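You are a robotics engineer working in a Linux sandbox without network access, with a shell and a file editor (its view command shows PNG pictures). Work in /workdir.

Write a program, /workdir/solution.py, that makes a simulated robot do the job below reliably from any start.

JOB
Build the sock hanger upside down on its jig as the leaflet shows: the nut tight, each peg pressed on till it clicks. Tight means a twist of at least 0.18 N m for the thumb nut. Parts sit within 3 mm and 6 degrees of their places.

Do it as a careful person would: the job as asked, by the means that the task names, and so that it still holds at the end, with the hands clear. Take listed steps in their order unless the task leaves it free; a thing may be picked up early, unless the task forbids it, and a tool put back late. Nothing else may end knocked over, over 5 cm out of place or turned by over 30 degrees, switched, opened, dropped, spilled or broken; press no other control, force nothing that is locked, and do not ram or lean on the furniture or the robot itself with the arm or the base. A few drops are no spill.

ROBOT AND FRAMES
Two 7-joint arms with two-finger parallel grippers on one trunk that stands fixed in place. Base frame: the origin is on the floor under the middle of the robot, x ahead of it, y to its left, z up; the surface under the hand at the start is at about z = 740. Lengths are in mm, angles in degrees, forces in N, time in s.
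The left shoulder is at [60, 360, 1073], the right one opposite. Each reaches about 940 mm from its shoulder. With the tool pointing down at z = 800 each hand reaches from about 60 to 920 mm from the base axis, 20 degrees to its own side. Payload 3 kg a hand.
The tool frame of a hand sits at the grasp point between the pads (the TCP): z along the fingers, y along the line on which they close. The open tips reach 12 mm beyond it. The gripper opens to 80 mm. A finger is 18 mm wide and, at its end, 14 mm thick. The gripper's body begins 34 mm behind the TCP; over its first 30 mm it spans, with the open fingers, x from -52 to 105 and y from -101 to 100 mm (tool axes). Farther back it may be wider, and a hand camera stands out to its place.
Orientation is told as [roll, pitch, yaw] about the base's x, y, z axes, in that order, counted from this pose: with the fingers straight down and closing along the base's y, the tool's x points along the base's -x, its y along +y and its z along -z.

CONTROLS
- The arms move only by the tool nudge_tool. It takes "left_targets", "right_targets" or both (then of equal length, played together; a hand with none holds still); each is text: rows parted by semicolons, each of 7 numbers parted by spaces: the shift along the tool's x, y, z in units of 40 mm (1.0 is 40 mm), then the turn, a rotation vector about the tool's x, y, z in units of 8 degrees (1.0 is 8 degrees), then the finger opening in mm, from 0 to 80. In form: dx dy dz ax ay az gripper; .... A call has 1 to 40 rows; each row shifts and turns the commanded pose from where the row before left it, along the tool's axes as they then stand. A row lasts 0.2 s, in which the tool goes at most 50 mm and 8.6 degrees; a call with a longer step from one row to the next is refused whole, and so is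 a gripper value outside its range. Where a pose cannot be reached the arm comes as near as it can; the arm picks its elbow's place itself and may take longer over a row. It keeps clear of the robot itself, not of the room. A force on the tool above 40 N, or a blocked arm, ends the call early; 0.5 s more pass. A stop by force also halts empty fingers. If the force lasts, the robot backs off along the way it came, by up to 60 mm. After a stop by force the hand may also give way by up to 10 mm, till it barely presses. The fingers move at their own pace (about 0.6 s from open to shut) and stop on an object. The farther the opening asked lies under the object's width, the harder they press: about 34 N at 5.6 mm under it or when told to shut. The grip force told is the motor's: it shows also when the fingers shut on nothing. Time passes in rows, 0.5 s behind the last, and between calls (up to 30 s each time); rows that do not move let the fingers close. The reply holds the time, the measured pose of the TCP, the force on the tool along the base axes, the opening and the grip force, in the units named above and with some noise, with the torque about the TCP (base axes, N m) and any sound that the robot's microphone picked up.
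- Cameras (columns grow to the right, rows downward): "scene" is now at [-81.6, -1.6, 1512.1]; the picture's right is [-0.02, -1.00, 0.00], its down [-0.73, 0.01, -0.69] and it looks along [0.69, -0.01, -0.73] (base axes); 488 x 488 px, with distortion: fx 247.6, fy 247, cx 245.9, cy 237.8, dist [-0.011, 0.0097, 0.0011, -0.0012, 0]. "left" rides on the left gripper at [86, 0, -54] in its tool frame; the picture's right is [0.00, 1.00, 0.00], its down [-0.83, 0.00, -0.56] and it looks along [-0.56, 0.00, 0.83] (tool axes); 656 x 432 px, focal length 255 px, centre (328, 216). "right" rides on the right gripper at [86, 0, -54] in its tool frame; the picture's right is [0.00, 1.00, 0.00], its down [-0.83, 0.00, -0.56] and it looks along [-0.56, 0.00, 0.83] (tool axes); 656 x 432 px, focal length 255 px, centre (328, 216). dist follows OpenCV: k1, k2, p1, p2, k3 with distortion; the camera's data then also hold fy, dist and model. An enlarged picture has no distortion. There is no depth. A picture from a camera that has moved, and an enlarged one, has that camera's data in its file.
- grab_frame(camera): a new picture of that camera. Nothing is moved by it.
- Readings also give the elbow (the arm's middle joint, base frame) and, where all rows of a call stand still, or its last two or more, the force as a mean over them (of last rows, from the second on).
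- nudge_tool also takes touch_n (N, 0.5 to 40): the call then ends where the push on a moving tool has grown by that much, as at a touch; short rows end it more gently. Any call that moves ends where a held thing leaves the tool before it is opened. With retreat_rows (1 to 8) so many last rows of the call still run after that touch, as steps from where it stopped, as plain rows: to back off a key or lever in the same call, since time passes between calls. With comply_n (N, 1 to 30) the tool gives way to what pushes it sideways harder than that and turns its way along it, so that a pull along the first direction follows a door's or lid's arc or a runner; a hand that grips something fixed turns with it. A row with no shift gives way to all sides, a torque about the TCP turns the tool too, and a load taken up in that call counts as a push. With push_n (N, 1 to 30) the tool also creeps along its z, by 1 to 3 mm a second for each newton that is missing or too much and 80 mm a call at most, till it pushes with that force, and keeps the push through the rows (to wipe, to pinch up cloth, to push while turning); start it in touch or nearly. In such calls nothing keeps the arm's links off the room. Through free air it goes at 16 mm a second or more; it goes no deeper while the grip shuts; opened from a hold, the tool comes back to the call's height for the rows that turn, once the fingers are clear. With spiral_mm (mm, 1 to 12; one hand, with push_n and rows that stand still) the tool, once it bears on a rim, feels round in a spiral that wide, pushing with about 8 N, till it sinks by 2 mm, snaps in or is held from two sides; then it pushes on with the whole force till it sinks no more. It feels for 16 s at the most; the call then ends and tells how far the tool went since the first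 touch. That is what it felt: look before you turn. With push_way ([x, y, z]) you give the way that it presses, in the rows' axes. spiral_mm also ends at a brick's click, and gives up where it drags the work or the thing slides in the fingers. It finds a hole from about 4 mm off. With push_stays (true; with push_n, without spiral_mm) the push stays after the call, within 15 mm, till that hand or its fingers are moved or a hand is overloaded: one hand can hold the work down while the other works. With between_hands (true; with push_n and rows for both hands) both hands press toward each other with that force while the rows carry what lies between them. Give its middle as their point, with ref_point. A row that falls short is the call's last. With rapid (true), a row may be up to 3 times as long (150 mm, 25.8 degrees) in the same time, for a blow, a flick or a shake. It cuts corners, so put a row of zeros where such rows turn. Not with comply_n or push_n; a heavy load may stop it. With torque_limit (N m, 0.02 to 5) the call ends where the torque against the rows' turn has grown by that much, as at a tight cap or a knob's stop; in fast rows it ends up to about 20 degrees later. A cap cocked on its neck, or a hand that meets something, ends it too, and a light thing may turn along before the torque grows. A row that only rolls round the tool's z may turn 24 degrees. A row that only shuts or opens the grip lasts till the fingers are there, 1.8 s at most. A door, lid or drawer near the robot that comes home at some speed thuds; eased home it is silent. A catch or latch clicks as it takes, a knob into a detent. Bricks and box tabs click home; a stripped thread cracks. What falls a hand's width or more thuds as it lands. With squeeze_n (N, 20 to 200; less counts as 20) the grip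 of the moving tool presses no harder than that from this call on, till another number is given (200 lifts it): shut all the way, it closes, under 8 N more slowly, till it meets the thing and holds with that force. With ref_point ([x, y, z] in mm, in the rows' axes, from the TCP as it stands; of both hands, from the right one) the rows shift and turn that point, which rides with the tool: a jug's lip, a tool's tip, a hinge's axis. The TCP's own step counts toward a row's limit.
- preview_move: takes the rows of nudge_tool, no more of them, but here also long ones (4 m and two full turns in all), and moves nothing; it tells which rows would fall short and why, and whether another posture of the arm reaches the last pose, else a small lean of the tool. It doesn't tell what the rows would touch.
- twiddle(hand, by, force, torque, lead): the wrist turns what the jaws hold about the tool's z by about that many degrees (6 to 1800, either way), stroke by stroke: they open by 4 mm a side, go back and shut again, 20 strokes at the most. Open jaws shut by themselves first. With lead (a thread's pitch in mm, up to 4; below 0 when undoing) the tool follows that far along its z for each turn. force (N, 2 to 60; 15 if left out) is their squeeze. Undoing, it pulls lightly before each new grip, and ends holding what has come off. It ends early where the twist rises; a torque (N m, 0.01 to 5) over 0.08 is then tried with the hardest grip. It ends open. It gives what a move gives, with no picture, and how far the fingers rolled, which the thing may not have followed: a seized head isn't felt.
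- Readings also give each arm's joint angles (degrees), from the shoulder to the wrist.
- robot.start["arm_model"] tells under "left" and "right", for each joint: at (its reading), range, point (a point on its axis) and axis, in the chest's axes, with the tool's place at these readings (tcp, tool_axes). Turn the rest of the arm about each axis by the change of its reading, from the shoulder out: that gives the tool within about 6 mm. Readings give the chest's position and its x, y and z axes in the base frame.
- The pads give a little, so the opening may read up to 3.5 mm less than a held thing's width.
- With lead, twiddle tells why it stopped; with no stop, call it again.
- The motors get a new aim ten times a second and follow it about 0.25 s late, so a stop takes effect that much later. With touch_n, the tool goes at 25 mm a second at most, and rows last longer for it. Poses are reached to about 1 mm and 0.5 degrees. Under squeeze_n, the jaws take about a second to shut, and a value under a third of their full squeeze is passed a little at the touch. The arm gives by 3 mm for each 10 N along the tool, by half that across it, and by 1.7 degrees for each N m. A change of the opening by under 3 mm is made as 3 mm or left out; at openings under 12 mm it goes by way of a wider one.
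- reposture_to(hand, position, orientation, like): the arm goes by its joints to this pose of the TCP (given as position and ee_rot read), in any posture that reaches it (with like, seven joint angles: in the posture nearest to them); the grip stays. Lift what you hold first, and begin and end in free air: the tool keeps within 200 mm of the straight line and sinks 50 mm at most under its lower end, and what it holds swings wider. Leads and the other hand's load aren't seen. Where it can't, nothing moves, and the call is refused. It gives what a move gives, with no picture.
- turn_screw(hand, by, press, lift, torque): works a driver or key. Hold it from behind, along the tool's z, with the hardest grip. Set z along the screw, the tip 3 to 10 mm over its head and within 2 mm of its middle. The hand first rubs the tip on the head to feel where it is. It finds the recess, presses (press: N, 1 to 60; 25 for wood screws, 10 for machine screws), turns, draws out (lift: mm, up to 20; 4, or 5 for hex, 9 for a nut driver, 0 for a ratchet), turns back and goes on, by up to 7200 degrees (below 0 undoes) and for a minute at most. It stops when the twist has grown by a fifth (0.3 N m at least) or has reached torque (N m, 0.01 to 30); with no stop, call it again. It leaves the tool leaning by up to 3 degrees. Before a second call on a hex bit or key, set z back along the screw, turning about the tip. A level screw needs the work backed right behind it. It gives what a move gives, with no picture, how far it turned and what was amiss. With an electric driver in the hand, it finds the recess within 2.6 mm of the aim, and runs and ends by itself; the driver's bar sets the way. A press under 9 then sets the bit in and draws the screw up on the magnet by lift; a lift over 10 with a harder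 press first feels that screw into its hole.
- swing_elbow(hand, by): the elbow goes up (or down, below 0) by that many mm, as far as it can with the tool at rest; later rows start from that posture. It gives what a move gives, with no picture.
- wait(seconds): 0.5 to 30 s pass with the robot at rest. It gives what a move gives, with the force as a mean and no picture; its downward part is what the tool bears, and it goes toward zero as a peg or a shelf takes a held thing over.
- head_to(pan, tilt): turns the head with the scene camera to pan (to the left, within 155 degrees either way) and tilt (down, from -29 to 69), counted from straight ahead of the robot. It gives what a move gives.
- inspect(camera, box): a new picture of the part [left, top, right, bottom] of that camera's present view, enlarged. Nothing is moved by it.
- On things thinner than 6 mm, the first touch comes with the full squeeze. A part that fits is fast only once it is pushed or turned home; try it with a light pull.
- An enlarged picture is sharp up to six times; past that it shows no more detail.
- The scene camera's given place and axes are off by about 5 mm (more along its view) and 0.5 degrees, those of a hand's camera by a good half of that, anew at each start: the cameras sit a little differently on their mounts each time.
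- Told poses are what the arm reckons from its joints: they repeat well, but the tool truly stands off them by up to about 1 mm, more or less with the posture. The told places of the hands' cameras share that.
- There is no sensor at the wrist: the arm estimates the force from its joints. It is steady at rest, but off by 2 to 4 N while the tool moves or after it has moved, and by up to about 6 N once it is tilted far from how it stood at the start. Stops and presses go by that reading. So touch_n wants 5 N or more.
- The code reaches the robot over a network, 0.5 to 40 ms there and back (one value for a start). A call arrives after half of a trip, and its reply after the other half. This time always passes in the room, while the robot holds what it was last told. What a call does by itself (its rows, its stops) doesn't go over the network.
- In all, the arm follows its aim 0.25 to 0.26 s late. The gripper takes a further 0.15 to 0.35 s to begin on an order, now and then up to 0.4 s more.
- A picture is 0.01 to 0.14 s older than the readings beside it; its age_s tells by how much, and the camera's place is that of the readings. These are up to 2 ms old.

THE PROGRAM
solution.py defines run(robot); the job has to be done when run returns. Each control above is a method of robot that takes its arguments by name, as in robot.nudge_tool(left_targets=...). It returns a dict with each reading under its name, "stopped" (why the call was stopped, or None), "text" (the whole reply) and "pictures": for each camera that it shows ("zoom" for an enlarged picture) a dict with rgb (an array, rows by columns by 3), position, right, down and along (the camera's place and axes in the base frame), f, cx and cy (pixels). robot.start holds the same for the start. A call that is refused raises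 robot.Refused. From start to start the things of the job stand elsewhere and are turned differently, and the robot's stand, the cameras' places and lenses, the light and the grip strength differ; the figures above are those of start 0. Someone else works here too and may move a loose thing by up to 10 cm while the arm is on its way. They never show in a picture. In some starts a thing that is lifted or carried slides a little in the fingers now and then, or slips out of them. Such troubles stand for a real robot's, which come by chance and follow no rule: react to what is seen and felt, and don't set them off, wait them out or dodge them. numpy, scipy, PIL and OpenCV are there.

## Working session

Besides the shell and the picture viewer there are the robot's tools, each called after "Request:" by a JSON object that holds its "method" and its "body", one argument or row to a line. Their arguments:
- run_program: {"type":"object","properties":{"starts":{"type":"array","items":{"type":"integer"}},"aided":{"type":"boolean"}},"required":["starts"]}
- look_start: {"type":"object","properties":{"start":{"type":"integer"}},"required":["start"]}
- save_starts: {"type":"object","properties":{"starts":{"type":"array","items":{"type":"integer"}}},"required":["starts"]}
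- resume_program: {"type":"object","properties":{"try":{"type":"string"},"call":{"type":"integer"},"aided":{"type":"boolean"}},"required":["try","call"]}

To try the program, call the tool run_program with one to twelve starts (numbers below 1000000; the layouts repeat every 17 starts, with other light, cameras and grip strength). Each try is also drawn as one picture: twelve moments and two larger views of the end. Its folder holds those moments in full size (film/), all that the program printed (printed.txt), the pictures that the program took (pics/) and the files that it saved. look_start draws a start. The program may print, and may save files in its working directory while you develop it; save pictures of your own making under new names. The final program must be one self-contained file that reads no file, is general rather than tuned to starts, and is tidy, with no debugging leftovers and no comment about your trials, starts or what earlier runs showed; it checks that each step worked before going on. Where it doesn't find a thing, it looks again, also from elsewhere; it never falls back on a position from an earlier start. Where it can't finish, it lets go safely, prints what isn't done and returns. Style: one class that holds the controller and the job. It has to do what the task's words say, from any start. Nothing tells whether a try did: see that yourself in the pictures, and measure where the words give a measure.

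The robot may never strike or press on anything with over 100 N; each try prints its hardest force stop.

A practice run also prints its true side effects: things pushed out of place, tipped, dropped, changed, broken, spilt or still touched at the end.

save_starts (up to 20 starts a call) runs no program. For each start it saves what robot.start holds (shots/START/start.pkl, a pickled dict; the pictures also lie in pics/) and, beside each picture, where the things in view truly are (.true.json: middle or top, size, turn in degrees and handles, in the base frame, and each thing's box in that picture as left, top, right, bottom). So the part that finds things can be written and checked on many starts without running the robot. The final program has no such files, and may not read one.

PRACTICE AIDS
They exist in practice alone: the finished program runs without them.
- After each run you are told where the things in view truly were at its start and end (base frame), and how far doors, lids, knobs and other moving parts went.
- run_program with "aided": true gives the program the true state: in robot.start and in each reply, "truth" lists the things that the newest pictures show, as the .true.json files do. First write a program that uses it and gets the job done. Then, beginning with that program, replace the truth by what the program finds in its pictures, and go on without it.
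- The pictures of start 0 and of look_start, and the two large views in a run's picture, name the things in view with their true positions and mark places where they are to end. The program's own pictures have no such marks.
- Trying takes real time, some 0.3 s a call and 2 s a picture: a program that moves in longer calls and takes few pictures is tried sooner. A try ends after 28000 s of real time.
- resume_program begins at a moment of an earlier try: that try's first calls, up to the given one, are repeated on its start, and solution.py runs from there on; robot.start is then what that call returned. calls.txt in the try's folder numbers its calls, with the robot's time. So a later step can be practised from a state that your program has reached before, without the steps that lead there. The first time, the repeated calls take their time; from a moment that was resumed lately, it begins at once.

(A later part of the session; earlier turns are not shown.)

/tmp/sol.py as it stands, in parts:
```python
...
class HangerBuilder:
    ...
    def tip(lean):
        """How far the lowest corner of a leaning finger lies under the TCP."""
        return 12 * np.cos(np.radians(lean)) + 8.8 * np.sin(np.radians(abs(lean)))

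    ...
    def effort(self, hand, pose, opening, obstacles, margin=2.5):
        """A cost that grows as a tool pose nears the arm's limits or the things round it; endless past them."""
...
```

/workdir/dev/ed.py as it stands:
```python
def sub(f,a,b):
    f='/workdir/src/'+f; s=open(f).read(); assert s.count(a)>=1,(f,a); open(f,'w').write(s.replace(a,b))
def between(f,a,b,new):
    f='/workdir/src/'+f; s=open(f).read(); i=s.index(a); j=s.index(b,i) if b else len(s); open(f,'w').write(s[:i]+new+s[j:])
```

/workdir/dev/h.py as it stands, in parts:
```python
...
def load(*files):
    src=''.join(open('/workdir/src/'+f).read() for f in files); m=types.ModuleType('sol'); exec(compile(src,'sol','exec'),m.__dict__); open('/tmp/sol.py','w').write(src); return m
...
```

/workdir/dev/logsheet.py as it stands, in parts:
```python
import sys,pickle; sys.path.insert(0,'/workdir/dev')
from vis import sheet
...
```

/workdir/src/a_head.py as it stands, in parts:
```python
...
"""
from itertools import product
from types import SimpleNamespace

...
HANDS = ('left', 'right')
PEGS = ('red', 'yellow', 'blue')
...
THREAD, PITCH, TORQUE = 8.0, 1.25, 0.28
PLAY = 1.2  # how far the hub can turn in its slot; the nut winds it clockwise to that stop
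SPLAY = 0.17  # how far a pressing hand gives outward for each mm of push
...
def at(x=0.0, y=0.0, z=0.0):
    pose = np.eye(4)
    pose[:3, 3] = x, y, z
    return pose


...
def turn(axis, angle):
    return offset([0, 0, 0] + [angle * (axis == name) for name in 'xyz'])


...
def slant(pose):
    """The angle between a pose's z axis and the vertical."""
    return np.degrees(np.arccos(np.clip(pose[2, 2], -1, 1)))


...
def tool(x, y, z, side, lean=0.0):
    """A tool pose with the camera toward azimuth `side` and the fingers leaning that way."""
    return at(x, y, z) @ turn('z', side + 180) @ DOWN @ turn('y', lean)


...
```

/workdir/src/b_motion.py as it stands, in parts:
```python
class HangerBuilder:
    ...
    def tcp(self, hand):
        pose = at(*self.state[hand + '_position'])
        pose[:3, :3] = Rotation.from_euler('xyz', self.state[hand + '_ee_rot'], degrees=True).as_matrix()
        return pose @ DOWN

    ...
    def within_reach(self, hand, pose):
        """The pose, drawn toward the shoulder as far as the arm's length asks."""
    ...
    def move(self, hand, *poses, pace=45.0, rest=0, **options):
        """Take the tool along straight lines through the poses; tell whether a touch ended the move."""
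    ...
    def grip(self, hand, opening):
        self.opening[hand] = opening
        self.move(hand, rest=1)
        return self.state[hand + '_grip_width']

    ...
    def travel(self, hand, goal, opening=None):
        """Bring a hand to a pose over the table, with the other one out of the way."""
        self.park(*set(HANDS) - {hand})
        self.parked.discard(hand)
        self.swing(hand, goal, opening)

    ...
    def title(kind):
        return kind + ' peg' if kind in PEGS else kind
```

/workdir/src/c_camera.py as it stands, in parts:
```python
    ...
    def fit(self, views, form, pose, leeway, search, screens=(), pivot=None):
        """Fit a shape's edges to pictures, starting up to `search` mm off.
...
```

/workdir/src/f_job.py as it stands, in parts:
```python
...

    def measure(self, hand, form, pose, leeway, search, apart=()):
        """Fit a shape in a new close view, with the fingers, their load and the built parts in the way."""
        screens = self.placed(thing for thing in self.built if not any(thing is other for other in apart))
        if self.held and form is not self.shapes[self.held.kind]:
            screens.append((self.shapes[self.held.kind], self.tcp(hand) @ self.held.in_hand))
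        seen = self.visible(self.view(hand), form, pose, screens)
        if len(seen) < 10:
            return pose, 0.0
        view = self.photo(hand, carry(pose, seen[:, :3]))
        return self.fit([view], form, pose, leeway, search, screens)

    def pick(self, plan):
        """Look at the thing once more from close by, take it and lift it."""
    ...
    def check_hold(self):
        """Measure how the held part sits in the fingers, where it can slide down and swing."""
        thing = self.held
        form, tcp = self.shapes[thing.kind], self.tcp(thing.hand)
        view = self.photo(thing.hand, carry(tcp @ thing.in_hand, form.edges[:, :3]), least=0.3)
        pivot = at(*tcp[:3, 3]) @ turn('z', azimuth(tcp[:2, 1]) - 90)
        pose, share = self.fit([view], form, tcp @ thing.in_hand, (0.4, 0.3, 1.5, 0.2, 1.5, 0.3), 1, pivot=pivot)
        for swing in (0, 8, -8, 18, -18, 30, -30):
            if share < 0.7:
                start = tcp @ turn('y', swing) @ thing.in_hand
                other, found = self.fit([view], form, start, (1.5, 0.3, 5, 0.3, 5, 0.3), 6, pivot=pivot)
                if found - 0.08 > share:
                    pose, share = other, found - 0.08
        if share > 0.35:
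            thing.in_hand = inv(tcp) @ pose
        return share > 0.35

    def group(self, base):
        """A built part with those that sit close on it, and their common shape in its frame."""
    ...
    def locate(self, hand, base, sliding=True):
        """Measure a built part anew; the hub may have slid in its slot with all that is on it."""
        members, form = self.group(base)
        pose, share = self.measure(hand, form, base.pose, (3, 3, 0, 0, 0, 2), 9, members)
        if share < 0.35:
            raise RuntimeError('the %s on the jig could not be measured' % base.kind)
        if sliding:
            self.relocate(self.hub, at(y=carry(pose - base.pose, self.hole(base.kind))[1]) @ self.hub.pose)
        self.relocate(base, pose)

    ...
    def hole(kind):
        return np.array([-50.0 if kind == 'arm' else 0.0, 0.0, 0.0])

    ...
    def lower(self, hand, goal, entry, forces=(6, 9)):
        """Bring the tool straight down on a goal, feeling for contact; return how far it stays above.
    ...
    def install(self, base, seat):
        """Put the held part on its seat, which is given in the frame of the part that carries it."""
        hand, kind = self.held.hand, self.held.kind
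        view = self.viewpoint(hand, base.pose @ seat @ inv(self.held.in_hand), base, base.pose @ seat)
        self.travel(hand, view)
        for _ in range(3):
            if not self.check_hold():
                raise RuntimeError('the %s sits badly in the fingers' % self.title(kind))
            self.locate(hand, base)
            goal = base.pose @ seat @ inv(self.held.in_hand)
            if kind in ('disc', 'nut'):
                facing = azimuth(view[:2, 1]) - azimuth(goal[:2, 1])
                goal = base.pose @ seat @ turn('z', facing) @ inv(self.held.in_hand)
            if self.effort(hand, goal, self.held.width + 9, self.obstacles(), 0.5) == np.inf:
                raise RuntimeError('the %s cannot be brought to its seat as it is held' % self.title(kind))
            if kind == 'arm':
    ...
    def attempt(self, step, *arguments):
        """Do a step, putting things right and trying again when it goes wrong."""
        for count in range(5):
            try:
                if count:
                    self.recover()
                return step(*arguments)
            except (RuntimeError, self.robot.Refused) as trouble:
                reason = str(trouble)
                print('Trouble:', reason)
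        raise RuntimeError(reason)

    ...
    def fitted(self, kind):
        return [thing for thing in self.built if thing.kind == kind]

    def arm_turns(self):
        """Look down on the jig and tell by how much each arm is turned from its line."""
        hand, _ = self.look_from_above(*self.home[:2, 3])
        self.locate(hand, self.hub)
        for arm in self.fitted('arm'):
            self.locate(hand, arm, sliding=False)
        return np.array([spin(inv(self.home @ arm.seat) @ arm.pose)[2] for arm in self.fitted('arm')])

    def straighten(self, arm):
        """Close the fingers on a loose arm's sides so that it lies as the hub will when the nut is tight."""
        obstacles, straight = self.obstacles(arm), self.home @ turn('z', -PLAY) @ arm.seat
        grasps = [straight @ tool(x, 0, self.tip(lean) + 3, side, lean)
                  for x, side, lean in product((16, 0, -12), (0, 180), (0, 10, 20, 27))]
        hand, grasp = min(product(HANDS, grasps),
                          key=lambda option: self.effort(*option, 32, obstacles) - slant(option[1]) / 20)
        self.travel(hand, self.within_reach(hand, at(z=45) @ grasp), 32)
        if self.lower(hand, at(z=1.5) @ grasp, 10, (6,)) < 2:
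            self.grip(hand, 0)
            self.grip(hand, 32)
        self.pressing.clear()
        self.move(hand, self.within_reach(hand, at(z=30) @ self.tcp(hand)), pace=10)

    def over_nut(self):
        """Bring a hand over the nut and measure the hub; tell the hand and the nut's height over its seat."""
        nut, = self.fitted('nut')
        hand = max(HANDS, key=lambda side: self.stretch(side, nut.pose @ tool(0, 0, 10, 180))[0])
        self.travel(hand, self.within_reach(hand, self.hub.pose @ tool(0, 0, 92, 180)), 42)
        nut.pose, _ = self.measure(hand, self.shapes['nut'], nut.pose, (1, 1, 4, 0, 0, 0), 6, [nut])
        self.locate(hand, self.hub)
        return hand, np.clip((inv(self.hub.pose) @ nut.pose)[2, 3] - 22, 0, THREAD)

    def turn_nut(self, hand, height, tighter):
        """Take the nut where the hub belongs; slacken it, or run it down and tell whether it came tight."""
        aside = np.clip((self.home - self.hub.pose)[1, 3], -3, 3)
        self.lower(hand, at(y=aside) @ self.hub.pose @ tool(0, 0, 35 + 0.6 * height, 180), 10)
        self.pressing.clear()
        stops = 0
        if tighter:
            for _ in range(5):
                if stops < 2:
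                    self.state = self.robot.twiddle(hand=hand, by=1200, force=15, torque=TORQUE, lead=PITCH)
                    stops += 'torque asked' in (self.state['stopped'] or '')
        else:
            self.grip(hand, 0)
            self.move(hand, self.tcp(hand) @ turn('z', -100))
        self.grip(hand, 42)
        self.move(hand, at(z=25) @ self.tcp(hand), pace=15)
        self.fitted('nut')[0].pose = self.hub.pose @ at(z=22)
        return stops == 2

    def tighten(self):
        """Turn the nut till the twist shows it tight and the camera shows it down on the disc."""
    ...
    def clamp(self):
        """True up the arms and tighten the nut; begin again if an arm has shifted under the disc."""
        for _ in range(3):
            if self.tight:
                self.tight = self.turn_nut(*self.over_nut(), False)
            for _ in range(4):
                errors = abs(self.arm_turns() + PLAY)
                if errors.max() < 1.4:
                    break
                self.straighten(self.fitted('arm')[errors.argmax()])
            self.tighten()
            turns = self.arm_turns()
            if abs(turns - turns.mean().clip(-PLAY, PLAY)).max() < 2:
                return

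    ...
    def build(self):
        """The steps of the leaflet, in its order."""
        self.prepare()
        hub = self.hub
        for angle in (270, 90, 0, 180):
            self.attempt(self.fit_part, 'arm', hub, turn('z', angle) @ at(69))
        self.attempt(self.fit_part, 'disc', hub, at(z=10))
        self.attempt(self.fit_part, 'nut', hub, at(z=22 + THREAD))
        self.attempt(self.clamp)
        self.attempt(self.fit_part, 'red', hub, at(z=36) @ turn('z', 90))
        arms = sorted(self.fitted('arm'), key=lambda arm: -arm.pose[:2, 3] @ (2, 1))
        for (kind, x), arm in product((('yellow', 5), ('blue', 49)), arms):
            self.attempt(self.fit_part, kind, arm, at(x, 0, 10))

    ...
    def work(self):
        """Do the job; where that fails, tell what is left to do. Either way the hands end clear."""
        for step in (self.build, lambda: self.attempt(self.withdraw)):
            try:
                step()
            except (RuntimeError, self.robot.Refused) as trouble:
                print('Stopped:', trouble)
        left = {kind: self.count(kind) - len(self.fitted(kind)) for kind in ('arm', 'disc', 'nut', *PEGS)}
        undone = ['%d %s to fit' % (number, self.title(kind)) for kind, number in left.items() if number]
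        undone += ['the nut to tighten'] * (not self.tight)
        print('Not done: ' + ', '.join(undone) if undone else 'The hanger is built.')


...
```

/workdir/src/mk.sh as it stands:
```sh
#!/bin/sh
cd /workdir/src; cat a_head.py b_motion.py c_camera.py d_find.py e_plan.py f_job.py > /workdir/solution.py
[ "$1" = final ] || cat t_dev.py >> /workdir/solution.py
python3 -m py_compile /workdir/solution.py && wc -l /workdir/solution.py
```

```bash
cd /workdir/runs; for r in 035_start15 035_start26 035_start6 035_start18; do echo == $r; awk '/STEP clamp/{p=1} /STEP red/{p=0} p' $r/trace.txt | grep -v "  move" | cut -c1-150 | head -48; done
```

```text
== 035_start15
[249] STEP clamp
[253]  measure [-0.1, -0.3, 0.0][-0.0, -0.0, 0.2] 0.74
[253]  locate hub [774.6, -21.9, 816.0][-0.0, -0.0, -0.8]
[254]  measure [-0.4, 2.2, -0.0][-0.0, 0.0, 2.3] 0.95
[254]  locate arm [775.8, -90.6, 816.0][-0.0, -0.0, -88.5]
[255]  measure [-0.1, 1.6, -0.0][-0.0, 0.0, 1.5] 0.88
[255]  locate arm [774.0, 47.0, 816.0][-0.0, 0.0, 90.7]
[256]  measure [-0.2, 1.3, -0.0][-0.0, 0.0, 1.2] 0.96
[256]  locate arm [843.4, -21.6, 816.0][-0.0, -0.0, 0.4]
[257]  measure [0.4, -1.3, -0.0][0.0, 0.0, -1.4] 0.99
[257]  locate arm [705.2, -19.7, 816.0][-0.0, 0.0, 177.8]
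[257] ASIDE yYXx [ 1.4  0.6  0.3 -2.4] hub -2.7 -0.9 true [0.0]
[265]  lower -2.6
[268] CENTRE arm  -90.0 .
[273]  measure [-0.9, 1.5, 0.0][-0.0, -0.0, -0.1] 0.74
[273]  locate hub [773.7, -20.4, 816.0][-0.0, -0.0, -0.9]
[274]  measure [-0.6, -3.3, -0.0][0.0, 0.0, -3.2] 0.96
[274]  locate arm [771.6, -88.6, 816.0][-0.0, -0.0, -91.8]
[275]  measure [-0.2, 0.2, -0.0][-0.0, 0.0, 0.2] 0.90
[275]  locate arm [773.0, 48.3, 816.0][-0.0, 0.0, 90.8]
[276]  measure [-0.3, 0.3, -0.0][0.0, 0.0, 0.2] 0.91
[276]  locate arm [842.2, -19.9, 816.0][-0.0, 0.0, 0.5]
[277]  measure [0.0, 0.1, -0.0][0.0, 0.0, 0.2] 0.94
[277]  locate arm [704.4, -18.1, 816.0][-0.0, 0.0, 177.9]
[277] ASIDE yYXx [-1.9  0.6  0.4 -2.2] hub -1.2 -1.0 true [-1.0]
[289]  lower -2.4
[292] CENTRE arm  90.0 .
[297]  measure [0.7, -1.5, 0.0][-0.0, -0.0, 0.2] 0.66
[297]  locate hub [774.4, -21.9, 816.0][-0.0, -0.0, -0.7]
[298]  measure [0.3, -0.1, 0.0][0.0, 0.0, -0.2] 0.94
[298]  locate arm [772.4, -90.4, 816.0][-0.0, -0.0, -91.8]
[299]  measure [0.2, -1.8, -0.0][0.0, 0.0, -2.3] 0.90
[299]  locate arm [775.2, 47.0, 816.0][-0.0, 0.0, 88.7]
[300]  measure [0.7, -0.3, -0.0][0.0, 0.0, -0.3] 0.96
[300]  locate arm [843.6, -21.4, 816.0][-0.0, -0.0, 0.4]
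[301]  measure [-0.1, -0.2, -0.0][0.0, 0.0, -0.3] 0.99
[301]  locate arm [705.2, -19.7, 816.0][-0.0, 0.0, 177.8]
[301] ASIDE yYXx [-1.9 -1.5  0.3 -2.3] hub -2.7 -0.8 true [0.0]
[304] !! move the left arm fell short of a pose
[308] survey 788 12 []
[312]  measure [0.1, -0.2, 0.0][-0.0, -0.0, 0.1] 0.71
[312]  locate hub [774.5, -22.1, 816.0][-0.0, -0.0, -0.6]
[313]  measure [-0.1, -0.2, 0.0][0.0, 0.0, -0.1] 0.96
[313]  locate arm [772.4, -90.5, 816.0][-0.0, -0.0, -91.8]
[314]  measure [0.2, -0.2, -0.0][-0.0, 0.0, -0.1] 0.91
[314]  locate arm [775.2, 47.1, 816.0][-0.0, 0.0, 88.7]
[315]  measure [0.1, 0.0, -0.0][-0.0, 0.0, -0.1] 0.96
[315]  locate arm [843.8, -21.4, 816.0][-0.0, -0.0, 0.4]
== 035_start26
[193] STEP clamp
[197]  measure [-0.4, 0.4, 0.0][-0.0, -0.0, -0.2] 0.70
[197]  locate hub [775.4, -20.1, 816.0][-0.0, -0.0, 0.5]
[198]  measure [-0.4, -2.0, -0.0][0.0, 0.0, -2.0] 0.88
[198]  locate arm [774.1, -88.8, 816.0][-0.0, -0.0, -91.5]
[199]  measure [0.3, -1.0, -0.0][-0.0, -0.0, -1.3] 0.87
[199]  locate arm [775.8, 49.2, 816.0][-0.0, 0.0, 89.2]
[200]  measure [-0.7, -1.8, -0.0][0.0, 0.0, -1.6] 0.93
[200]  locate arm [843.8, -21.3, 816.0][-0.0, 0.0, -1.1]
[201]  measure [-0.3, -1.1, -0.0][-0.0, 0.0, -0.9] 0.93
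[201]  locate arm [706.8, -19.7, 816.0][-0.0, 0.0, 179.6]
[201] ASIDE yYXx [-1.5 -0.8 -1.1 -0.4] hub 1.2 0.5 true [0.0]
[207]  measure [-0.1, -1.0, -0.4][-0.0, 0.0, 0.0] 0.79
[208]  measure [0.3, -1.1, 0.0][-0.0, -0.0, -0.0] 0.63
[208]  locate hub [775.7, -21.2, 816.0][-0.0, -0.0, 0.5]
[211]  lower -2.2
[221]  measure [-0.6, -0.5, 0.2][-0.0, 0.0, 0.0] 0.86
[222]  measure [-0.5, -0.3, 0.0][0.0, 0.0, 0.9] 0.69
[222]  locate hub [775.2, -21.5, 816.0][-0.0, -0.0, 1.4]
[226]  measure [-0.3, -0.2, 0.0][0.0, 0.0, 0.0] 0.67
[226]  locate hub [774.9, -21.7, 816.0][-0.0, 0.0, 1.4]
[227]  measure [1.0, 2.5, -0.0][-0.0, 0.0, 2.7] 0.97
[227]  locate arm [777.1, -91.4, 816.0][-0.0, -0.0, -87.9]
[228]  measure [-1.8, 2.4, -0.0][-0.0, 0.0, 3.0] 0.90
[228]  locate arm [771.8, 45.9, 816.0][-0.0, 0.0, 93.1]
[229]  measure [-0.0, 1.8, -0.0][-0.0, 0.0, 2.4] 0.93
[229]  locate arm [843.2, -20.0, 816.0][-0.0, 0.0, 2.2]
[230]  measure [0.3, 3.2, -0.0][-0.0, 0.0, 2.8] 0.95
[230]  locate arm [705.9, -25.5, 816.0][0.0, -0.0, -176.7]
[230] ASIDE yYXx [2.1 3.1 2.2 3.3] hub -0.3 1.4 true [1.0]
[233]  measure [0.4, 0.6, 0.4][-0.0, 0.0, 0.0] 0.88
[234]  measure [0.1, 0.2, -0.0][0.0, -0.0, 0.2] 0.74
[234]  locate hub [774.9, -21.5, 816.0][-0.0, 0.0, 1.6]
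[240]  lower -0.9
[249]  measure [0.2, 0.1, 0.0][0.0, 0.0, 0.5] 0.77
[249]  locate hub [775.1, -21.3, 816.0][-0.0, 0.0, 2.1]
[250]  measure [-0.1, -0.5, -0.0][0.0, 0.0, -0.2] 0.98
[250]  locate arm [777.6, -90.9, 816.0][-0.0, 0.0, -87.5]
[251]  measure [0.4, -0.1, -0.0][-0.0, 0.0, 0.0] 0.91
[251]  locate arm [771.3, 46.7, 816.0][-0.0, 0.0, 93.8]
[252]  measure [0.2, -0.1, -0.0][-0.0, 0.0, -0.1] 0.96
[252]  locate arm [843.6, -19.0, 816.0][-0.0, 0.0, 2.7]
[253]  measure [0.3, -0.4, -0.0][0.0, 0.0, -0.0] 0.93
[253]  locate arm [706.0, -25.5, 816.0][0.0, -0.0, -176.1]
[253] ASIDE yYXx [2.5 3.8 2.7 3.9] hub 0.0 2.0 true [1.0]
[258]  lower -0.7
[261] CENTRE arm  180.0 .
[266]  measure [-0.2, 0.2, 0.0][0.0, 0.0, -1.1] 0.80
== 035_start6
[189] STEP clamp
[193]  measure [0.0, -0.2, 0.0][-0.0, 0.0, -0.4] 0.64
[193]  locate hub [774.9, -20.9, 816.0][-0.0, 0.0, -1.4]
[194]  measure [0.2, 0.1, 0.0][0.0, -0.0, -0.2] 0.97
[194]  locate arm [773.4, -90.1, 816.0][-0.0, -0.0, -91.6]
[195]  measure [0.4, 0.9, -0.0][-0.0, 0.0, 0.4] 0.88
[195]  locate arm [775.7, 48.5, 816.0][-0.0, 0.0, 89.0]
[196]  measure [-0.2, 1.2, -0.0][-0.0, 0.0, 0.9] 0.97
[196]  locate arm [843.7, -21.5, 816.0][-0.0, 0.0, -0.5]
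[197]  measure [0.0, -0.1, -0.0][0.0, 0.0, -0.4] 0.95
[197]  locate arm [705.9, -19.1, 816.0][-0.0, 0.0, 178.2]
[197] ASIDE yYXx [-1.6 -1.  -0.4 -1.7] hub -1.0 -1.3 true [0.0]
[203]  measure [-0.5, 0.5, -1.3][-0.0, 0.0, 0.0] 0.77
[204]  measure [-0.8, 0.0, 0.0][-0.0, 0.0, 0.4] 0.53
[204]  locate hub [774.1, -20.9, 816.0][-0.0, 0.0, -1.0]
[207]  lower -1.2
[217]  measure [0.3, -4.0, -0.2][0.0, 0.0, -0.0] 0.87
[218]  measure [0.4, -4.2, -0.0][-0.0, 0.0, 1.1] 0.62
[218]  locate hub [774.4, -25.1, 816.0][-0.0, 0.0, 0.1]
[222]  measure [0.1, 0.2, 0.0][-0.0, 0.0, 0.6] 0.65
[222]  locate hub [774.5, -24.9, 816.0][-0.0, 0.0, 0.7]
[223]  measure [-0.9, 0.1, -0.0][-0.0, 0.0, 0.8] 0.95
[223]  locate arm [775.6, -93.1, 816.0][-0.0, -0.0, -88.8]
[224]  measure [-0.4, 0.7, -0.0][-0.0, 0.0, 0.8] 0.88
[224]  locate arm [772.0, 44.1, 816.0][-0.0, 0.0, 91.9]
[225]  measure [-0.9, 2.1, -0.0][-0.0, 0.0, 2.5] 0.92
[225]  locate arm [842.3, -20.8, 816.0][-0.0, 0.0, 4.2]
[226]  measure [0.3, -0.9, -0.0][0.0, 0.0, -1.3] 0.91
[226]  locate arm [705.2, -24.7, 816.0][-0.0, 0.0, 179.1]
[226] ASIDE yYXx [ 1.3  2.   4.2 -0.9] hub -5.0 0.8 true [2.0]
[229]  measure [0.1, 3.7, -0.2][-0.0, 0.0, 0.0] 0.91
[230]  measure [0.2, -0.2, -0.0][-0.0, -0.0, 0.1] 0.71
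[230]  locate hub [774.7, -25.1, 816.0][-0.0, 0.0, 0.8]
[236]  lower -2.1
[245]  measure [-0.2, 3.1, 0.0][-0.0, 0.0, -0.4] 0.86
[245]  locate hub [774.5, -21.9, 816.0][-0.0, 0.0, 0.4]
[246]  measure [-0.1, 0.7, -0.0][-0.0, 0.0, 0.7] 0.95
[246]  locate arm [775.9, -90.1, 816.0][-0.0, -0.0, -88.3]
[247]  measure [-0.0, 0.9, -0.0][-0.0, 0.0, 1.0] 0.87
[247]  locate arm [771.4, 47.0, 816.0][-0.0, 0.0, 92.6]
[248]  measure [-0.1, 0.5, -0.0][-0.0, 0.0, 0.6] 0.92
[248]  locate arm [842.1, -17.7, 816.0][-0.0, 0.0, 4.5]
[249]  measure [0.0, 0.8, -0.0][-0.0, 0.0, 0.8] 0.89
[249]  locate arm [705.1, -22.2, 816.0][-0.0, 0.0, 179.6]
[249] ASIDE yYXx [ 1.7  2.7  4.6 -0.3] hub -2.1 0.5 true [2.0]
[255]  lower -0.7
[258] CENTRE arm  0.0 .
[263]  measure [0.2, 1.2, 0.0][-0.0, -0.0, -0.2] 0.76
== 035_start18
[218] STEP clamp
[222]  measure [-0.2, 0.0, 0.0][-0.0, 0.0, -0.4] 0.80
[222]  locate hub [774.0, -19.8, 816.0][-0.0, 0.0, -0.6]
[223]  measure [0.2, -0.3, -0.0][-0.0, 0.0, -0.1] 0.94
[223]  locate arm [773.0, -89.0, 816.0][-0.0, 0.0, -90.7]
[224]  measure [0.8, -0.6, 0.0][0.0, -0.0, -1.0] 0.93
[224]  locate arm [775.4, 49.9, 816.0][0.0, 0.0, 88.3]
[225]  measure [-0.3, 0.1, -0.0][-0.0, 0.0, 0.2] 0.95
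[225]  locate arm [842.7, -20.4, 816.0][-0.0, 0.0, -0.4]
[226]  measure [-0.1, -1.0, 0.0][0.0, 0.0, -0.9] 0.95
[226]  locate arm [705.2, -18.1, 816.0][0.0, 0.0, 178.5]
[226] ASIDE yYXx [-0.7 -1.6 -0.4 -1.5] hub 0.3 -0.6 true [0.0]
[232]  measure [0.4, 0.2, -0.2][-0.0, 0.0, -0.0] 0.89
[233]  measure [0.4, -0.1, 0.0][-0.0, -0.0, 0.4] 0.61
[233]  locate hub [774.5, -20.0, 816.0][-0.0, 0.0, -0.2]
[240]  lower -2.1
[250]  measure [0.5, -2.8, 0.2][-0.0, 0.0, 0.0] 0.92
[251]  measure [0.2, -2.5, 0.0][-0.0, -0.0, 0.9] 0.41
[251]  locate hub [774.7, -22.5, 816.0][-0.0, 0.0, 0.7]
[255]  measure [-0.1, -0.4, 0.0][-0.0, 0.0, -0.3] 0.49
[255]  locate hub [774.6, -22.9, 816.0][-0.0, 0.0, 0.4]
[256]  measure [-0.4, 2.5, -0.0][-0.0, 0.0, 2.0] 0.90
[256]  locate arm [777.2, -91.7, 816.0][-0.0, 0.0, -87.8]
[257]  measure [-1.3, 1.8, -0.0][-0.0, 0.0, 2.6] 0.87
[257]  locate arm [772.9, 45.6, 816.0][0.0, 0.0, 91.9]
[258]  measure [0.4, 2.4, -0.0][-0.0, 0.0, 2.6] 0.87
[258]  locate arm [843.6, -19.9, 816.0][-0.0, 0.0, 3.2]
[259]  measure [0.1, 1.2, -0.0][-0.0, 0.0, 0.8] 0.86
[259]  locate arm [705.6, -23.6, 816.0][-0.0, -0.0, -179.8]
[259] ASIDE yYXx [2.3 1.9 3.2 0.3] hub -2.8 0.4 true [1.0]
[262]  measure [0.1, 3.0, -0.2][-0.0, 0.0, 0.0] 0.93
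[263]  measure [0.1, 0.2, 0.0][0.0, 0.0, 0.7] 0.68
[263]  locate hub [774.6, -22.8, 816.0][-0.0, 0.0, 1.1]
[267]  lower -0.6
[276]  measure [0.3, 2.8, 0.0][0.0, 0.0, 0.3] 0.59
[276]  locate hub [774.9, -19.9, 816.0][-0.0, 0.0, 1.4]
[277]  measure [-0.1, -1.3, -0.0][-0.0, 0.0, -0.5] 0.92
[277]  locate arm [777.5, -88.7, 816.0][-0.0, 0.0, -87.3]
[278]  measure [0.2, -0.3, -0.0][0.0, 0.0, -0.4] 0.85
[278]  locate arm [772.3, 48.7, 816.0][0.0, 0.0, 92.5]
[279]  measure [-0.3, -0.5, -0.0][-0.0, 0.0, -0.3] 0.89
[279]  locate arm [843.6, -16.3, 816.0][-0.0, 0.0, 3.9]
[280]  measure [0.6, -0.4, -0.0][-0.0, 0.0, -0.2] 0.86
[280]  locate arm [705.3, -21.5, 816.0][-0.0, -0.0, -178.9]
[280] ASIDE yYXx [2.7 2.5 3.9 1.1] hub 0.2 1.4 true [1.0]
[288]  lower -1.3
[291] CENTRE arm  0.0 .
[296]  measure [-0.0, 0.1, 0.0][-0.0, 0.0, -1.2] 0.62
```

```bash
cd /workdir/runs; grep -H ASIDE 035_*/trace.txt | sed 's/trace.txt://; s/035_//' | cut -c1-120
```

```text
start10/[187] ASIDE yYXx [-1.3 -1.8 -1.8 -1.1] hub 0.6 -1.6 true [0.0]
start10/[216] ASIDE yYXx [ 0.6  0.2  1.2 -0.1] hub -2.8 -1.1 true [0.0]
start11/[184] ASIDE yYXx [-0.5 -1.1 -1.2 -1.2] hub -1.2 0.8 true [0.0]
start11/[214] ASIDE yYXx [2.6 2.  1.3 1.5] hub -0.4 0.3 true [1.0]
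start12/[185] ASIDE yYXx [-0.3 -1.4 -0.7 -1.5] hub -0.3 0.0 true [0.0]
start12/[213] ASIDE yYXx [1.9 1.2 0.7 0.7] hub 2.0 0.1 true [0.0]
start14/[236] ASIDE yYXx [-1.  -1.  -1.3 -2.1] hub -0.4 1.4 true [0.0]
start14/[265] ASIDE yYXx [-0.4  0.2 -1.1 -0.8] hub -0.4 -0.1 true [-1.0]
start15/[257] ASIDE yYXx [ 1.4  0.6  0.3 -2.4] hub -2.7 -0.9 true [0.0]
start15/[277] ASIDE yYXx [-1.9  0.6  0.4 -2.2] hub -1.2 -1.0 true [-1.0]
start15/[301] ASIDE yYXx [-1.9 -1.5  0.3 -2.3] hub -2.7 -0.8 true [0.0]
start15/[316] ASIDE yYXx [-1.9 -1.4  0.3 -2.3] hub -2.9 -0.7 true [0.0]
start15/[331] ASIDE yYXx [-2.  -1.1  0.2 -2.2] hub -2.5 -1.7 true [0.0]
start15/[346] ASIDE yYXx [-1.9 -1.   0.3 -2.1] hub -2.7 -1.6 true [0.0]
start15/[361] ASIDE yYXx [-1.9 -1.   0.3 -2.1] hub -2.5 -2.0 true [0.0]
start16/[226] ASIDE yYXx [-1.  -2.5 -0.9 -1.6] hub -1.0 -2.0 true [0.0]
start16/[254] ASIDE yYXx [1.9 2.  1.  0.9] hub -1.5 -0.5 true [1.0]
start18/[226] ASIDE yYXx [-0.7 -1.6 -0.4 -1.5] hub 0.3 -0.6 true [0.0]
start18/[259] ASIDE yYXx [2.3 1.9 3.2 0.3] hub -2.8 0.4 true [1.0]
start18/[280] ASIDE yYXx [2.7 2.5 3.9 1.1] hub 0.2 1.4 true [1.0]
start18/[300] ASIDE yYXx [ 2.8  2.7 -1.7  1.1] hub 0.3 0.2 true [1.0]
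start18/[318] ASIDE yYXx [-1.7  2.7 -1.8  1. ] hub -0.3 -0.4 true [1.0]
start18/[338] ASIDE yYXx [-1.6 -1.6 -1.7  1.1] hub 0.7 -1.1 true [1.0]
start18/[378] ASIDE yYXx [1.3 1.6 1.2 1.4] hub -1.7 1.1 true [1.0]
start20/[195] ASIDE yYXx [-1.5 -0.6 -1.6 -0.6] hub 1.0 -2.0 true [-1.0]
start20/[224] ASIDE yYXx [1.9 2.8 2.7 1. ] hub -0.2 -0.6 true [1.0]
start26/[201] ASIDE yYXx [-1.5 -0.8 -1.1 -0.4] hub 1.2 0.5 true [0.0]
start26/[230] ASIDE yYXx [2.1 3.1 2.2 3.3] hub -0.3 1.4 true [1.0]
start26/[253] ASIDE yYXx [2.5 3.8 2.7 3.9] hub 0.0 2.0 true [1.0]
start26/[270] ASIDE yYXx [ 2.6  3.9  2.7 -1.6] hub 0.3 0.9 true [1.0]
start6/[197] ASIDE yYXx [-1.6 -1.  -0.4 -1.7] hub -1.0 -1.3 true [0.0]
start6/[226] ASIDE yYXx [ 1.3  2.   4.2 -0.9] hub -5.0 0.8 true [2.0]
start6/[249] ASIDE yYXx [ 1.7  2.7  4.6 -0.3] hub -2.1 0.5 true [2.0]
start6/[267] ASIDE yYXx [1.7 2.8 2.  0.4] hub -0.8 0.3 true [1.0]
start6/[288] ASIDE yYXx [ 2.  -1.  -0.4  0.5] hub -1.5 -0.2 true [1.0]
start6/[308] ASIDE yYXx [-1.8 -0.8 -0.4  0.6] hub -0.8 0.5 true [-2.0]
start6/[341] ASIDE yYXx [-2.4 -1.1 -1.1 -2. ] hub -0.1 -1.5 true [-1.0]
start7/[227] ASIDE yYXx [-0.4 -1.2 -0.9 -0.8] hub -0.3 0.1 true [0.0]
start7/[257] ASIDE yYXx [ 1.1  1.   1.9 -0.2] hub -4.4 -0.2 true [1.0]
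start8/[183] ASIDE yYXx [-1.  -0.9 -1.3 -1.1] hub 0.2 -1.5 true [-1.0]
start8/[212] ASIDE yYXx [ 2.1  2.1 -0.7  0.4] hub -0.4 -0.4 true [2.0]
```

```bash
cd /workdir/dev; cat ed.py; cat > /tmp/e1.py <<'EOF'
import sys; sys.path.insert(0, '/workdir/dev')
from ed import *
F='/workdir/src/f_job.py'; A='/workdir/src/a_head.py'
sub(A, "PLAY = 1.2  #", "PLAY = 1.5  #")
sub(A, "from itertools import product\n", "from contextlib import suppress\nfrom itertools import product\n")
sub(F, '''    def measure(self, hand, form, pose, leeway, search, apart=()):
        """Fit a shape in a new close view, with the fingers, their load and the built parts in the way."""
''', '''    def measure(self, hand, form, pose, leeway, search, apart=(), others=()):
        """Fit a shape in a new close view, past the fingers, their load and the built parts.

        Where the fit is poor, it is begun again from the other poses.
        """
''')
sub(F, '''        return self.fit([view], form, pose, leeway, search, screens)

    def pick''', '''        best = self.fit([view], form, pose, leeway, search, screens)
        if best[1] < 0.5:
            best = max([best] + [self.fit([view], form, other, leeway, search, screens) for other in others],
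                       key=lambda answer: answer[1])
        return best

    def pick''')
sub(F, '''        members, form = self.group(base)
        pose, share = self.measure(hand, form, base.pose, (3, 3, 0, 0, 0, 2), 9, members)
''', '''        members, form = self.group(base)
        pin = at(*self.hole(base.kind))
        others = [base.pose @ pin @ turn('z', angle) @ inv(pin) for angle in (3, -3, 6, -6)]
        pose, share = self.measure(hand, form, base.pose, (3, 3, 0, 0, 0, 2), 9, members, others)
''')
between(F, '    def straighten(self, arm):', '    def over_nut(self):', '''    def straighten(self, arm):
        """Close the fingers on a loose arm so that it lies as the hub will under the nut; tell whether a hand reached it."""
        obstacles, straight = self.obstacles(arm), self.home @ turn('z', -PLAY) @ arm.seat
        grasps = [straight @ tool(x, 0, self.tip(lean) + 3, side, lean)
                  for x, side, lean in product((16, 0, -12, -24), (0, 180), (0, 10, 20, 27, 33, 38, 42))]
        cost, hand, grasp = min(((self.effort(hand, grasp, 32, obstacles) - slant(grasp) / 20, hand, grasp)
                                 for hand, grasp in product(HANDS, grasps)), key=lambda option: option[0])
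        if cost == np.inf:
            return False
        self.travel(hand, self.within_reach(hand, at(z=45) @ grasp), 32)
        if self.lower(hand, at(z=1.5) @ grasp, 10, (6,)) < 2:
            self.grip(hand, 0)
            self.grip(hand, 32)
            arm.pose = straight
        self.pressing.clear()
        self.move(hand, self.within_reach(hand, at(z=30) @ self.tcp(hand)), pace=10)
        return True

    def true_up(self):
        """Straighten the arms that lie off their lines, the worst one first."""
        for _ in range(5):
            errors = abs(self.arm_turns() + PLAY)
            if not any(errors[i] > 1.5 and self.straighten(self.fitted('arm')[i]) for i in np.argsort(-errors)):
                break

''')
sub(F, '''            for _ in range(4):
                errors = abs(self.arm_turns() + PLAY)
                if errors.max() < 1.4:
                    break
                self.straighten(self.fitted('arm')[errors.argmax()])
            self.tighten()
''', '''            self.true_up()
            self.tighten()
''')
sub(F, '''        stops = 0
        if tighter:
            for _ in range(5):
                if stops < 2:
                    self.state = self.robot.twiddle(hand=hand, by=1200, force=15, torque=TORQUE, lead=PITCH)
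                    stops += 'torque asked' in (self.state['stopped'] or '')
''', '''        stops = 0
        if tighter:
            for _ in range(5):
                self.state = self.robot.twiddle(hand=hand, by=1200, force=15, torque=TORQUE, lead=PITCH)
                stops += 'torque asked' in (self.state['stopped'] or '')
                if stops == 2:
                    break
                drift = (self.tcp(hand) - goal)[:2, 3]
                if norm(drift) > 0.6:
                    self.move(hand, at(*-drift) @ self.tcp(hand), rest=1)
''')
sub(F, '''        self.lower(hand, at(y=aside) @ self.hub.pose @ tool(0, 0, 35 + 0.6 * height, 180), 10)
''', '''        goal = at(y=aside) @ self.hub.pose @ tool(0, 0, 35 + 0.6 * height, 180)
        self.lower(hand, goal, 10)
''')
sub(F, '''        self.attempt(self.clamp)
''', '''        with suppress(RuntimeError):
            self.attempt(self.clamp)
        if not self.tight:
            self.attempt(self.tighten)
''')
sub(F, "for count in range(5):\n            try:", "for count in range(8):\n            try:")
sub(F, '''        undone = ['%d %s to fit' % (number, self.title(kind)) for kind, number in left.items() if number]
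        undone += ['the nut to tighten'] * (not self.tight)
''', '''        undone = ['%d %s%s to fit' % (number, self.title(kind), 's' * (number > 1))
                  for kind, number in left.items() if number]
        undone += ['the nut to tighten'] * (not self.tight)
''')
EOF
python3 /tmp/e1.py; cd /workdir/src; sed -n '/def true_up/,/def clamp/p' f_job.py | head -20; cd /workdir/dev; python3 - <<'EOF'
import pickle
d=pickle.load(open('/workdir/runs/035_start6/log.pkl','rb'))
for i,(n,kw,r) in enumerate(d['log']):
    if n=='twiddle':
        h=kw['hand']; p=d['log'][i-1][2]
        print(i, p[h+'_position'], p[h+'_ee_rot'], '->', r[h+'_position'], r[h+'_ee_rot'], r[h+'_grip_width'], (r['stopped'] or '')[:70])
EOF
```

```text
def sub(f,a,b):
    f='/workdir/src/'+f; s=open(f).read(); assert s.count(a)>=1,(f,a); open(f,'w').write(s.replace(a,b))
def between(f,a,b,new):
    f='/workdir/src/'+f; s=open(f).read(); i=s.index(a); j=s.index(b,i) if b else len(s); open(f,'w').write(s[:i]+new+s[j:])
207 [773.7, -19.4, 853.8] [0.2, -0.3, -0.9] -> [774.8, -20.9, 851.9] [0.2, -0.6, -81.6] 45.4 
208 [774.8, -20.9, 851.9] [0.2, -0.6, -81.6] -> [773.9, -22.5, 850.2] [-0.2, -0.6, -82.0] 45.6 
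209 [773.9, -22.5, 850.2] [-0.2, -0.6, -82.0] -> [773.2, -23.7, 849.5] [-0.2, 0.0, 7.6] 46.2 the twist at the wrist rose to the torque asked for
210 [773.2, -23.7, 849.5] [-0.2, 0.0, 7.6] -> [773.1, -24.3, 849.7] [-0.1, 0.0, -17.3] 45.4 the twist at the wrist rose to the torque asked for
324 [775.0, -20.0, 850.6] [-0.2, 0.0, -0.8] -> [775.2, -21.0, 850.1] [0.1, 0.1, 120.1] 44.9 the twist at the wrist rose to the torque asked for
325 [775.2, -21.0, 850.1] [0.1, 0.1, 120.1] -> [775.0, -21.7, 850.1] [0.2, 0.0, 98.0] 45.1 the twist at the wrist rose to the torque asked forTraceback (most recent call last):
  File "/tmp/e1.py", line 4, in <module>
    sub(A, "PLAY = 1.2  #", "PLAY = 1.5  #")
    ~~~^^^^^^^^^^^^^^^^^^^^^^^^^^^^^^^^^^^^^
  File "/workdir/dev/ed.py", line 2, in sub
    f='/workdir/src/'+f; s=open(f).read(); assert s.count(a)>=1,(f,a); open(f,'w').write(s.replace(a,b))
                           ~~~~^^^
FileNotFoundError: [Errno 2] No such file or directory: '/workdir/src//workdir/src/a_head.py'
```

```bash
cd /workdir/runs; for r in 035_*; do awk -v r=$r '/STEP/{s=$3} / hold /{ if (s=="red"||s=="yellow"||s=="blue") print r, s, $0} / press /{print r, "   ", $0}' $r/trace.txt; done | python3 -c "
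import sys,re
prev=None
for l in sys.stdin:
    if ' hold ' in l:
        v=[float(x) for x in re.findall(r'-?\d+\.\d+',l)]; d=sum(x*x for x in v[:3])**.5; r=sum(x*x for x in v[3:6])**.5
        prev=(l.split()[0][4:],l.split()[2],v,round(d,1),round(r,1))
    elif prev:
        if prev[3]>1.2 or prev[4]>1.5 or 'False' in l: print(*prev, l.split()[3])
"
```

```text
start10 [274] [0.4, 0.1, -1.4, 0.0, -0.1, 0.0, 0.92] 1.5 0.1 True
start11 [525] [-4.3, -0.1, -4.2, -0.1, 4.9, 0.0, 0.87] 6.0 4.9 False
start11 [533] [-1.2, -0.4, -0.4, -0.2, 1.1, 0.0, 0.8] 1.3 1.1 False
start11 [540] [-1.1, -0.2, 0.1, -0.1, 1.0, 0.0, 0.74] 1.1 1.0 False
start18 [397] [1.4, 0.2, 1.7, 0.1, -1.4, -0.0, 0.82] 2.2 1.4 True
start18 [442] [1.6, -0.1, 1.4, -0.1, -0.2, 0.0, 0.91] 2.1 0.2 True
start18 [510] [0.6, -0.1, -1.5, -0.0, -0.3, -0.0, 0.71] 1.6 0.3 True
start18 [647] [-4.7, 0.7, 5.0, 0.4, 5.7, -0.0, 0.82] 6.9 5.7 False
start18 [655] [-0.0, -0.0, -0.0, 0.0, 0.1, 0.0, 0.8] 0.0 0.1 False
start18 [661] [-0.4, -0.3, -2.2, -0.1, 0.6, 0.0, 0.87] 2.3 0.6 False
start18 [733] [0.3, -0.1, 0.2, 0.0, -0.1, 0.0, 0.94] 0.4 0.1 False
start18 [747] [-0.5, 0.1, -0.9, 0.0, 0.6, 0.0, 0.71] 1.0 0.6 False
start18 [763] [-6.9, -0.1, -0.3, -0.0, 10.9, 0.1, 0.82] 6.9 10.9 False
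start7 [494] [0.3, -0.0, 1.4, 0.0, -0.1, -0.0, 0.99] 1.4 0.1 True
```

```bash
sed -i "s#F='/workdir/src/f_job.py'; A='/workdir/src/a_head.py'#F='f_job.py'; A='a_head.py'#" /tmp/e1.py; python3 /tmp/e1.py; cd /workdir/runs; awk '$1=="[718]"||$1=="[720]"{p=1} $1=="[766]"{p=0} p' 035_start18/trace.txt | sed 's/ q \[.*//' | cut -c1-140
```

```text
[718]   move r 1291.4 [798.3, -62.4, 959.5] [-0.3, 0.1, -1.1]   F [1.5, -0.2, 1.5] w 22.1 
[719]  measure [0.5, -0.9, -0.0][0.0, 0.0, -0.3] 0.82
[719]  locate arm [774.2, -90.0, 816.0][0.0, -0.0, -90.4]
[720]  measure [-0.5, -0.5, -0.1][-0.6, 0.5, 0.2] 0.93
[720] STEP blue
[720] PLAN blue left cost 3.6 [688.0, -108.0, 740.0] -> [656.0, -22.0, 826.0] grasp [0.0, 0.0, 52.0] lean 19 open 22.8
[721]   move r 1297.1 [429.6, -429.3, 1049.6] [-0.4, 0.7, -0.4]   F [0.8, -0.4, 1.3] w 80.1 
[722]   move r 1298.2 [429.4, -430.1, 1050.8] [-0.6, -0.1, 0.8]   F [0.2, -0.6, 0.6] w 80.1 
[723]   move l 1304.8 [687.3, -108.3, 944.2] [-0.3, -0.3, -0.3]   F [-1.6, 0.0, 0.5] w 22.7 
[724]   move l 1306.5 [687.4, -107.6, 837.3] [-0.2, 0.4, 0.3]   F [-1.4, -0.7, 0.1] w 22.7 
[726]   move l 1307.8 [687.0, -108.4, 807.9] [-0.3, -0.0, -0.1]   F [-1.4, -0.7, 2.1] w 22.7 
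[727]   move l 1309.7 [688.1, -108.7, 791.4] [0.8, -0.3, -0.6] 6  F [-2.4, -0.4, 1.9] w 22.7 
[728]   move l 1310.9 [688.1, -108.8, 791.4]    F [-2.3, -0.4, 2.1] w 12.0 
[729]   move l 1312.2 [688.8, -108.5, 806.7] [0.7, 0.3, -0.7]   F [-1.8, 0.4, -0.9] w 12.0 
[729]  picked [-0.5, -0.1, 0.0][-0.0, -0.0, -0.0] 0.95
[730]   move l 1313.8 [688.5, -109.0, 983.6] [-0.3, -0.5, 0.8]   F [-1.2, -0.3, -0.2] w 12.0 
[731]   move l 1316.5 [606.0, -22.1, 982.3] [-0.3, 0.8, -0.5]   F [-1.3, -0.2, 0.2] w 12.0 
[732]   move l 1318.0 [606.5, -23.2, 907.7] [0.2, -0.3, 0.3]   F [-1.8, 0.4, -0.6] w 12.0 
[733]  hold [0.3, -0.1, 0.2][0.0, -0.1, 0.0] 0.94
[734]  measure [-0.4, -1.5, 0.0][-0.0, -0.0, -0.7] 0.87
[734]  locate arm [705.4, -20.5, 816.0][0.0, -0.0, 179.7]
[735]   move l 1319.6 [656.6, -20.4, 899.3] [0.1, -0.0, 0.1]   F [-1.4, 0.6, 0.8] w 12.0 
[736]   move l 1321.1 [656.5, -20.3, 887.8] [-0.0, 0.1, -0.4]   F [-2.0, -0.3, 0.6] w 12.0 
[737]   move l 1322.5 [657.0, -20.2, 885.0] [0.5, 0.1, 9.3] 6 STOP F [-2.0, -0.3, 1.1] w 12.3 
[737]  lower 7.8
[738]   move l 1324.3 [656.3, -20.2, 885.0] [0.3, -0.6, 7.0] 30  F [-1.8, 1.6, 12.4] w 12.3 
[739]   move l 1325.2 [656.3, -20.3, 885.0] [0.7, -1.0, 9.5] 30  F [-2.7, 1.4, 17.4] w 12.3 
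[740]   move l 1326.1 [656.1, -20.3, 885.0] [0.8, -1.2, 12.0] 30  F [-1.1, 1.0, 20.3] w 12.3 
[741]   move l 1327.1 [656.0, -20.4, 885.0] [1.1, -1.5, 14.5] 30  F [-2.0, 2.2, 25.8] w 12.3 
[742]   move l 1328.0 [656.0, -20.6, 884.9] [1.4, -2.0, 16.9] 30  F [-2.7, 2.8, 29.1] w 12.3 
[743]   move l 1328.9 [655.9, -20.6, 884.8] [1.7, -2.2, 19.3] 30  F [-1.3, 3.1, 32.3] w 12.3 
[744]   move l 1329.9 [655.8, -20.6, 884.8] [2.0, -2.4, 21.8] 30  F [-2.0, 2.5, 37.2] w 12.0 
[745]   move l 1332.0 [656.1, -20.7, 885.0] [-0.4, -0.3, 0.2]   F [-1.5, -0.6, 0.7] w 12.0 
[745]  press False [-0.4, -0.3, 7.8]
[746]   move l 1334.8 [605.6, -23.4, 907.3] [-0.7, -0.5, -0.1]   F [-0.5, -0.1, 0.0] w 12.0 
[747]  hold [-0.5, 0.1, -0.9][0.0, 0.6, 0.0] 0.71
[748]  measure [0.4, 0.8, -0.0][-0.0, -0.0, 0.6] 0.92
[748]  locate arm [705.0, -21.3, 816.0][-0.0, 0.0, -179.7]
[749]   move l 1336.3 [656.9, -21.2, 900.1] [0.8, 0.6, -0.0]   F [-1.7, -0.2, 1.6] w 12.0 
[750]   move l 1337.8 [655.7, -22.4, 889.2] [-0.4, -0.6, 0.1]   F [-1.5, 0.8, 2.3] w 12.0 
[751]   move l 1339.2 [656.9, -21.4, 889.2] [0.8, 0.4, 0.1]   F [-1.2, 0.4, 2.5] w 12.0 
[752]   move l 1340.5 [655.7, -21.9, 889.1] [-0.4, -0.1, -0.0]   F [-1.5, 0.5, 1.4] w 12.0 
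[753]   move l 1342.0 [655.6, -22.3, 885.1] [-0.1, -0.4, 8.5] 6 STOP F [-1.5, 0.2, 1.2] w 12.0 
[753]  lower 7.0
[754]   move l 1343.7 [655.4, -21.9, 884.9] [0.8, -0.2, 6.8] 30  F [-0.8, 0.3, 12.6] w 12.0 
[755]   move l 1344.7 [655.3, -22.0, 884.9] [1.1, -0.6, 9.3] 30  F [-1.7, 1.2, 16.1] w 12.0 
[756]   move l 1345.6 [655.1, -22.1, 884.9] [1.2, -0.9, 11.8] 30  F [-0.5, 1.6, 20.9] w 12.0 
[757]   move l 1346.5 [655.2, -22.3, 884.8] [1.7, -1.3, 14.2] 30  F [-1.2, 2.2, 24.5] w 12.0 
[758]   move l 1347.5 [655.1, -22.4, 884.8] [1.9, -1.7, 16.7] 30  F [-1.9, 2.0, 29.5] w 12.0 
[759]   move l 1348.4 [654.9, -22.4, 884.7] [2.1, -1.9, 19.1] 30  F [-0.6, 1.4, 32.3] w 12.0 
[760]   move l 1349.3 [654.8, -22.5, 884.7] [2.3, -2.2, 21.6] 30  F [-1.3, 2.1, 35.9] w 12.0 
[761]   move l 1351.5 [655.9, -21.7, 885.1] [-0.2, 0.1, 0.4]   F [-1.2, -0.2, 1.4] w 12.0 
[761]  press False [-0.2, 0.1, 7.0]
[762]   move l 1354.2 [605.9, -22.7, 907.0] [-0.4, 0.2, -0.4]   F [-1.3, 0.0, -0.1] w 12.0 
[763]  hold [-6.9, -0.1, -0.3][-0.0, 10.9, 0.1] 0.82
[764]  measure [-0.1, -0.1, 0.0][-0.0, -0.0, -0.1] 0.92
[764]  locate arm [705.1, -21.2, 816.0][-0.0, 0.0, -179.8]
[765]   move l 1356.0 [653.4, -21.6, 901.8] [0.4, -0.2, 1.0]   F [-1.0, 0.9, -0.2] w 12.0 
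```

```bash
cat > /tmp/e2.py <<'EOF'
import sys; sys.path.insert(0, '/workdir/dev')
from ed import *
F='f_job.py'
sub(F, "            if share < 0.7:\n                start = tcp", "            if share < 0.8:\n                start = tcp")
sub(F, '''        hand, kind = self.held.hand, self.held.kind
        view = self.viewpoint''', '''        hand, kind, taken = self.held.hand, self.held.kind, self.held.in_hand
        view = self.viewpoint''')
sub(F, '''            if not self.check_hold():
                raise''', '''            if not self.check_hold() or kind in PEGS and norm((self.held.in_hand - taken)[:3, 3]) > 3.5:
                raise''')
EOF
python3 /tmp/e2.py; cd /workdir/src; ./mk.sh; sed -n '/def turn_nut/,/def prepare/p' f_job.py; grep -n "STEP" /workdir/runs/035_start15/trace.txt | sed -n 6,8p;  grep -n "STEP" /workdir/runs/035_start26/trace.txt | sed -n 6,8p
```

```text
1458 /workdir/solution.py
    def turn_nut(self, hand, height, tighter):
        """Take the nut where the hub belongs; slacken it, or run it down and tell whether it came tight."""
        aside = np.clip((self.home - self.hub.pose)[1, 3], -3, 3)
        goal = at(y=aside) @ self.hub.pose @ tool(0, 0, 35 + 0.6 * height, 180)
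        self.lower(hand, goal, 10)
        self.pressing.clear()
        stops = 0
        if tighter:
            for _ in range(5):
                self.state = self.robot.twiddle(hand=hand, by=1200, force=15, torque=TORQUE, lead=PITCH)
                stops += 'torque asked' in (self.state['stopped'] or '')
                if stops == 2:
                    break
                drift = (self.tcp(hand) - goal)[:2, 3]
                if norm(drift) > 0.6:
                    self.move(hand, at(*-drift) @ self.tcp(hand), rest=1)
        else:
            self.grip(hand, 0)
            self.move(hand, self.tcp(hand) @ turn('z', -100))
        self.grip(hand, 42)
        self.move(hand, at(z=25) @ self.tcp(hand), pace=15)
        self.fitted('nut')[0].pose = self.hub.pose @ at(z=22)
        return stops == 2

    def tighten(self):
        """Turn the nut till the twist shows it tight and the camera shows it down on the disc."""
        for _ in range(5):
            hand, height = self.over_nut()
            self.tight &= height < 3
            if self.tight:
                return
            self.tight = self.turn_nut(hand, height, True)
        raise RuntimeError('the nut did not come tight')

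    def clamp(self):
        """True up the arms and tighten the nut; begin again if an arm has shifted under the disc."""
        for _ in range(3):
            if self.tight:
                self.tight = self.turn_nut(*self.over_nut(), False)
            self.true_up()
            self.tighten()
            turns = self.arm_turns()
            if abs(turns - turns.mean().clip(-PLAY, PLAY)).max() < 2:
                return

    def prepare(self):
244:[227] STEP nut
271:[249] STEP clamp
425:[364] STEP withdraw
164:[151] STEP nut
212:[193] STEP clamp
372:[323] STEP withdraw
```

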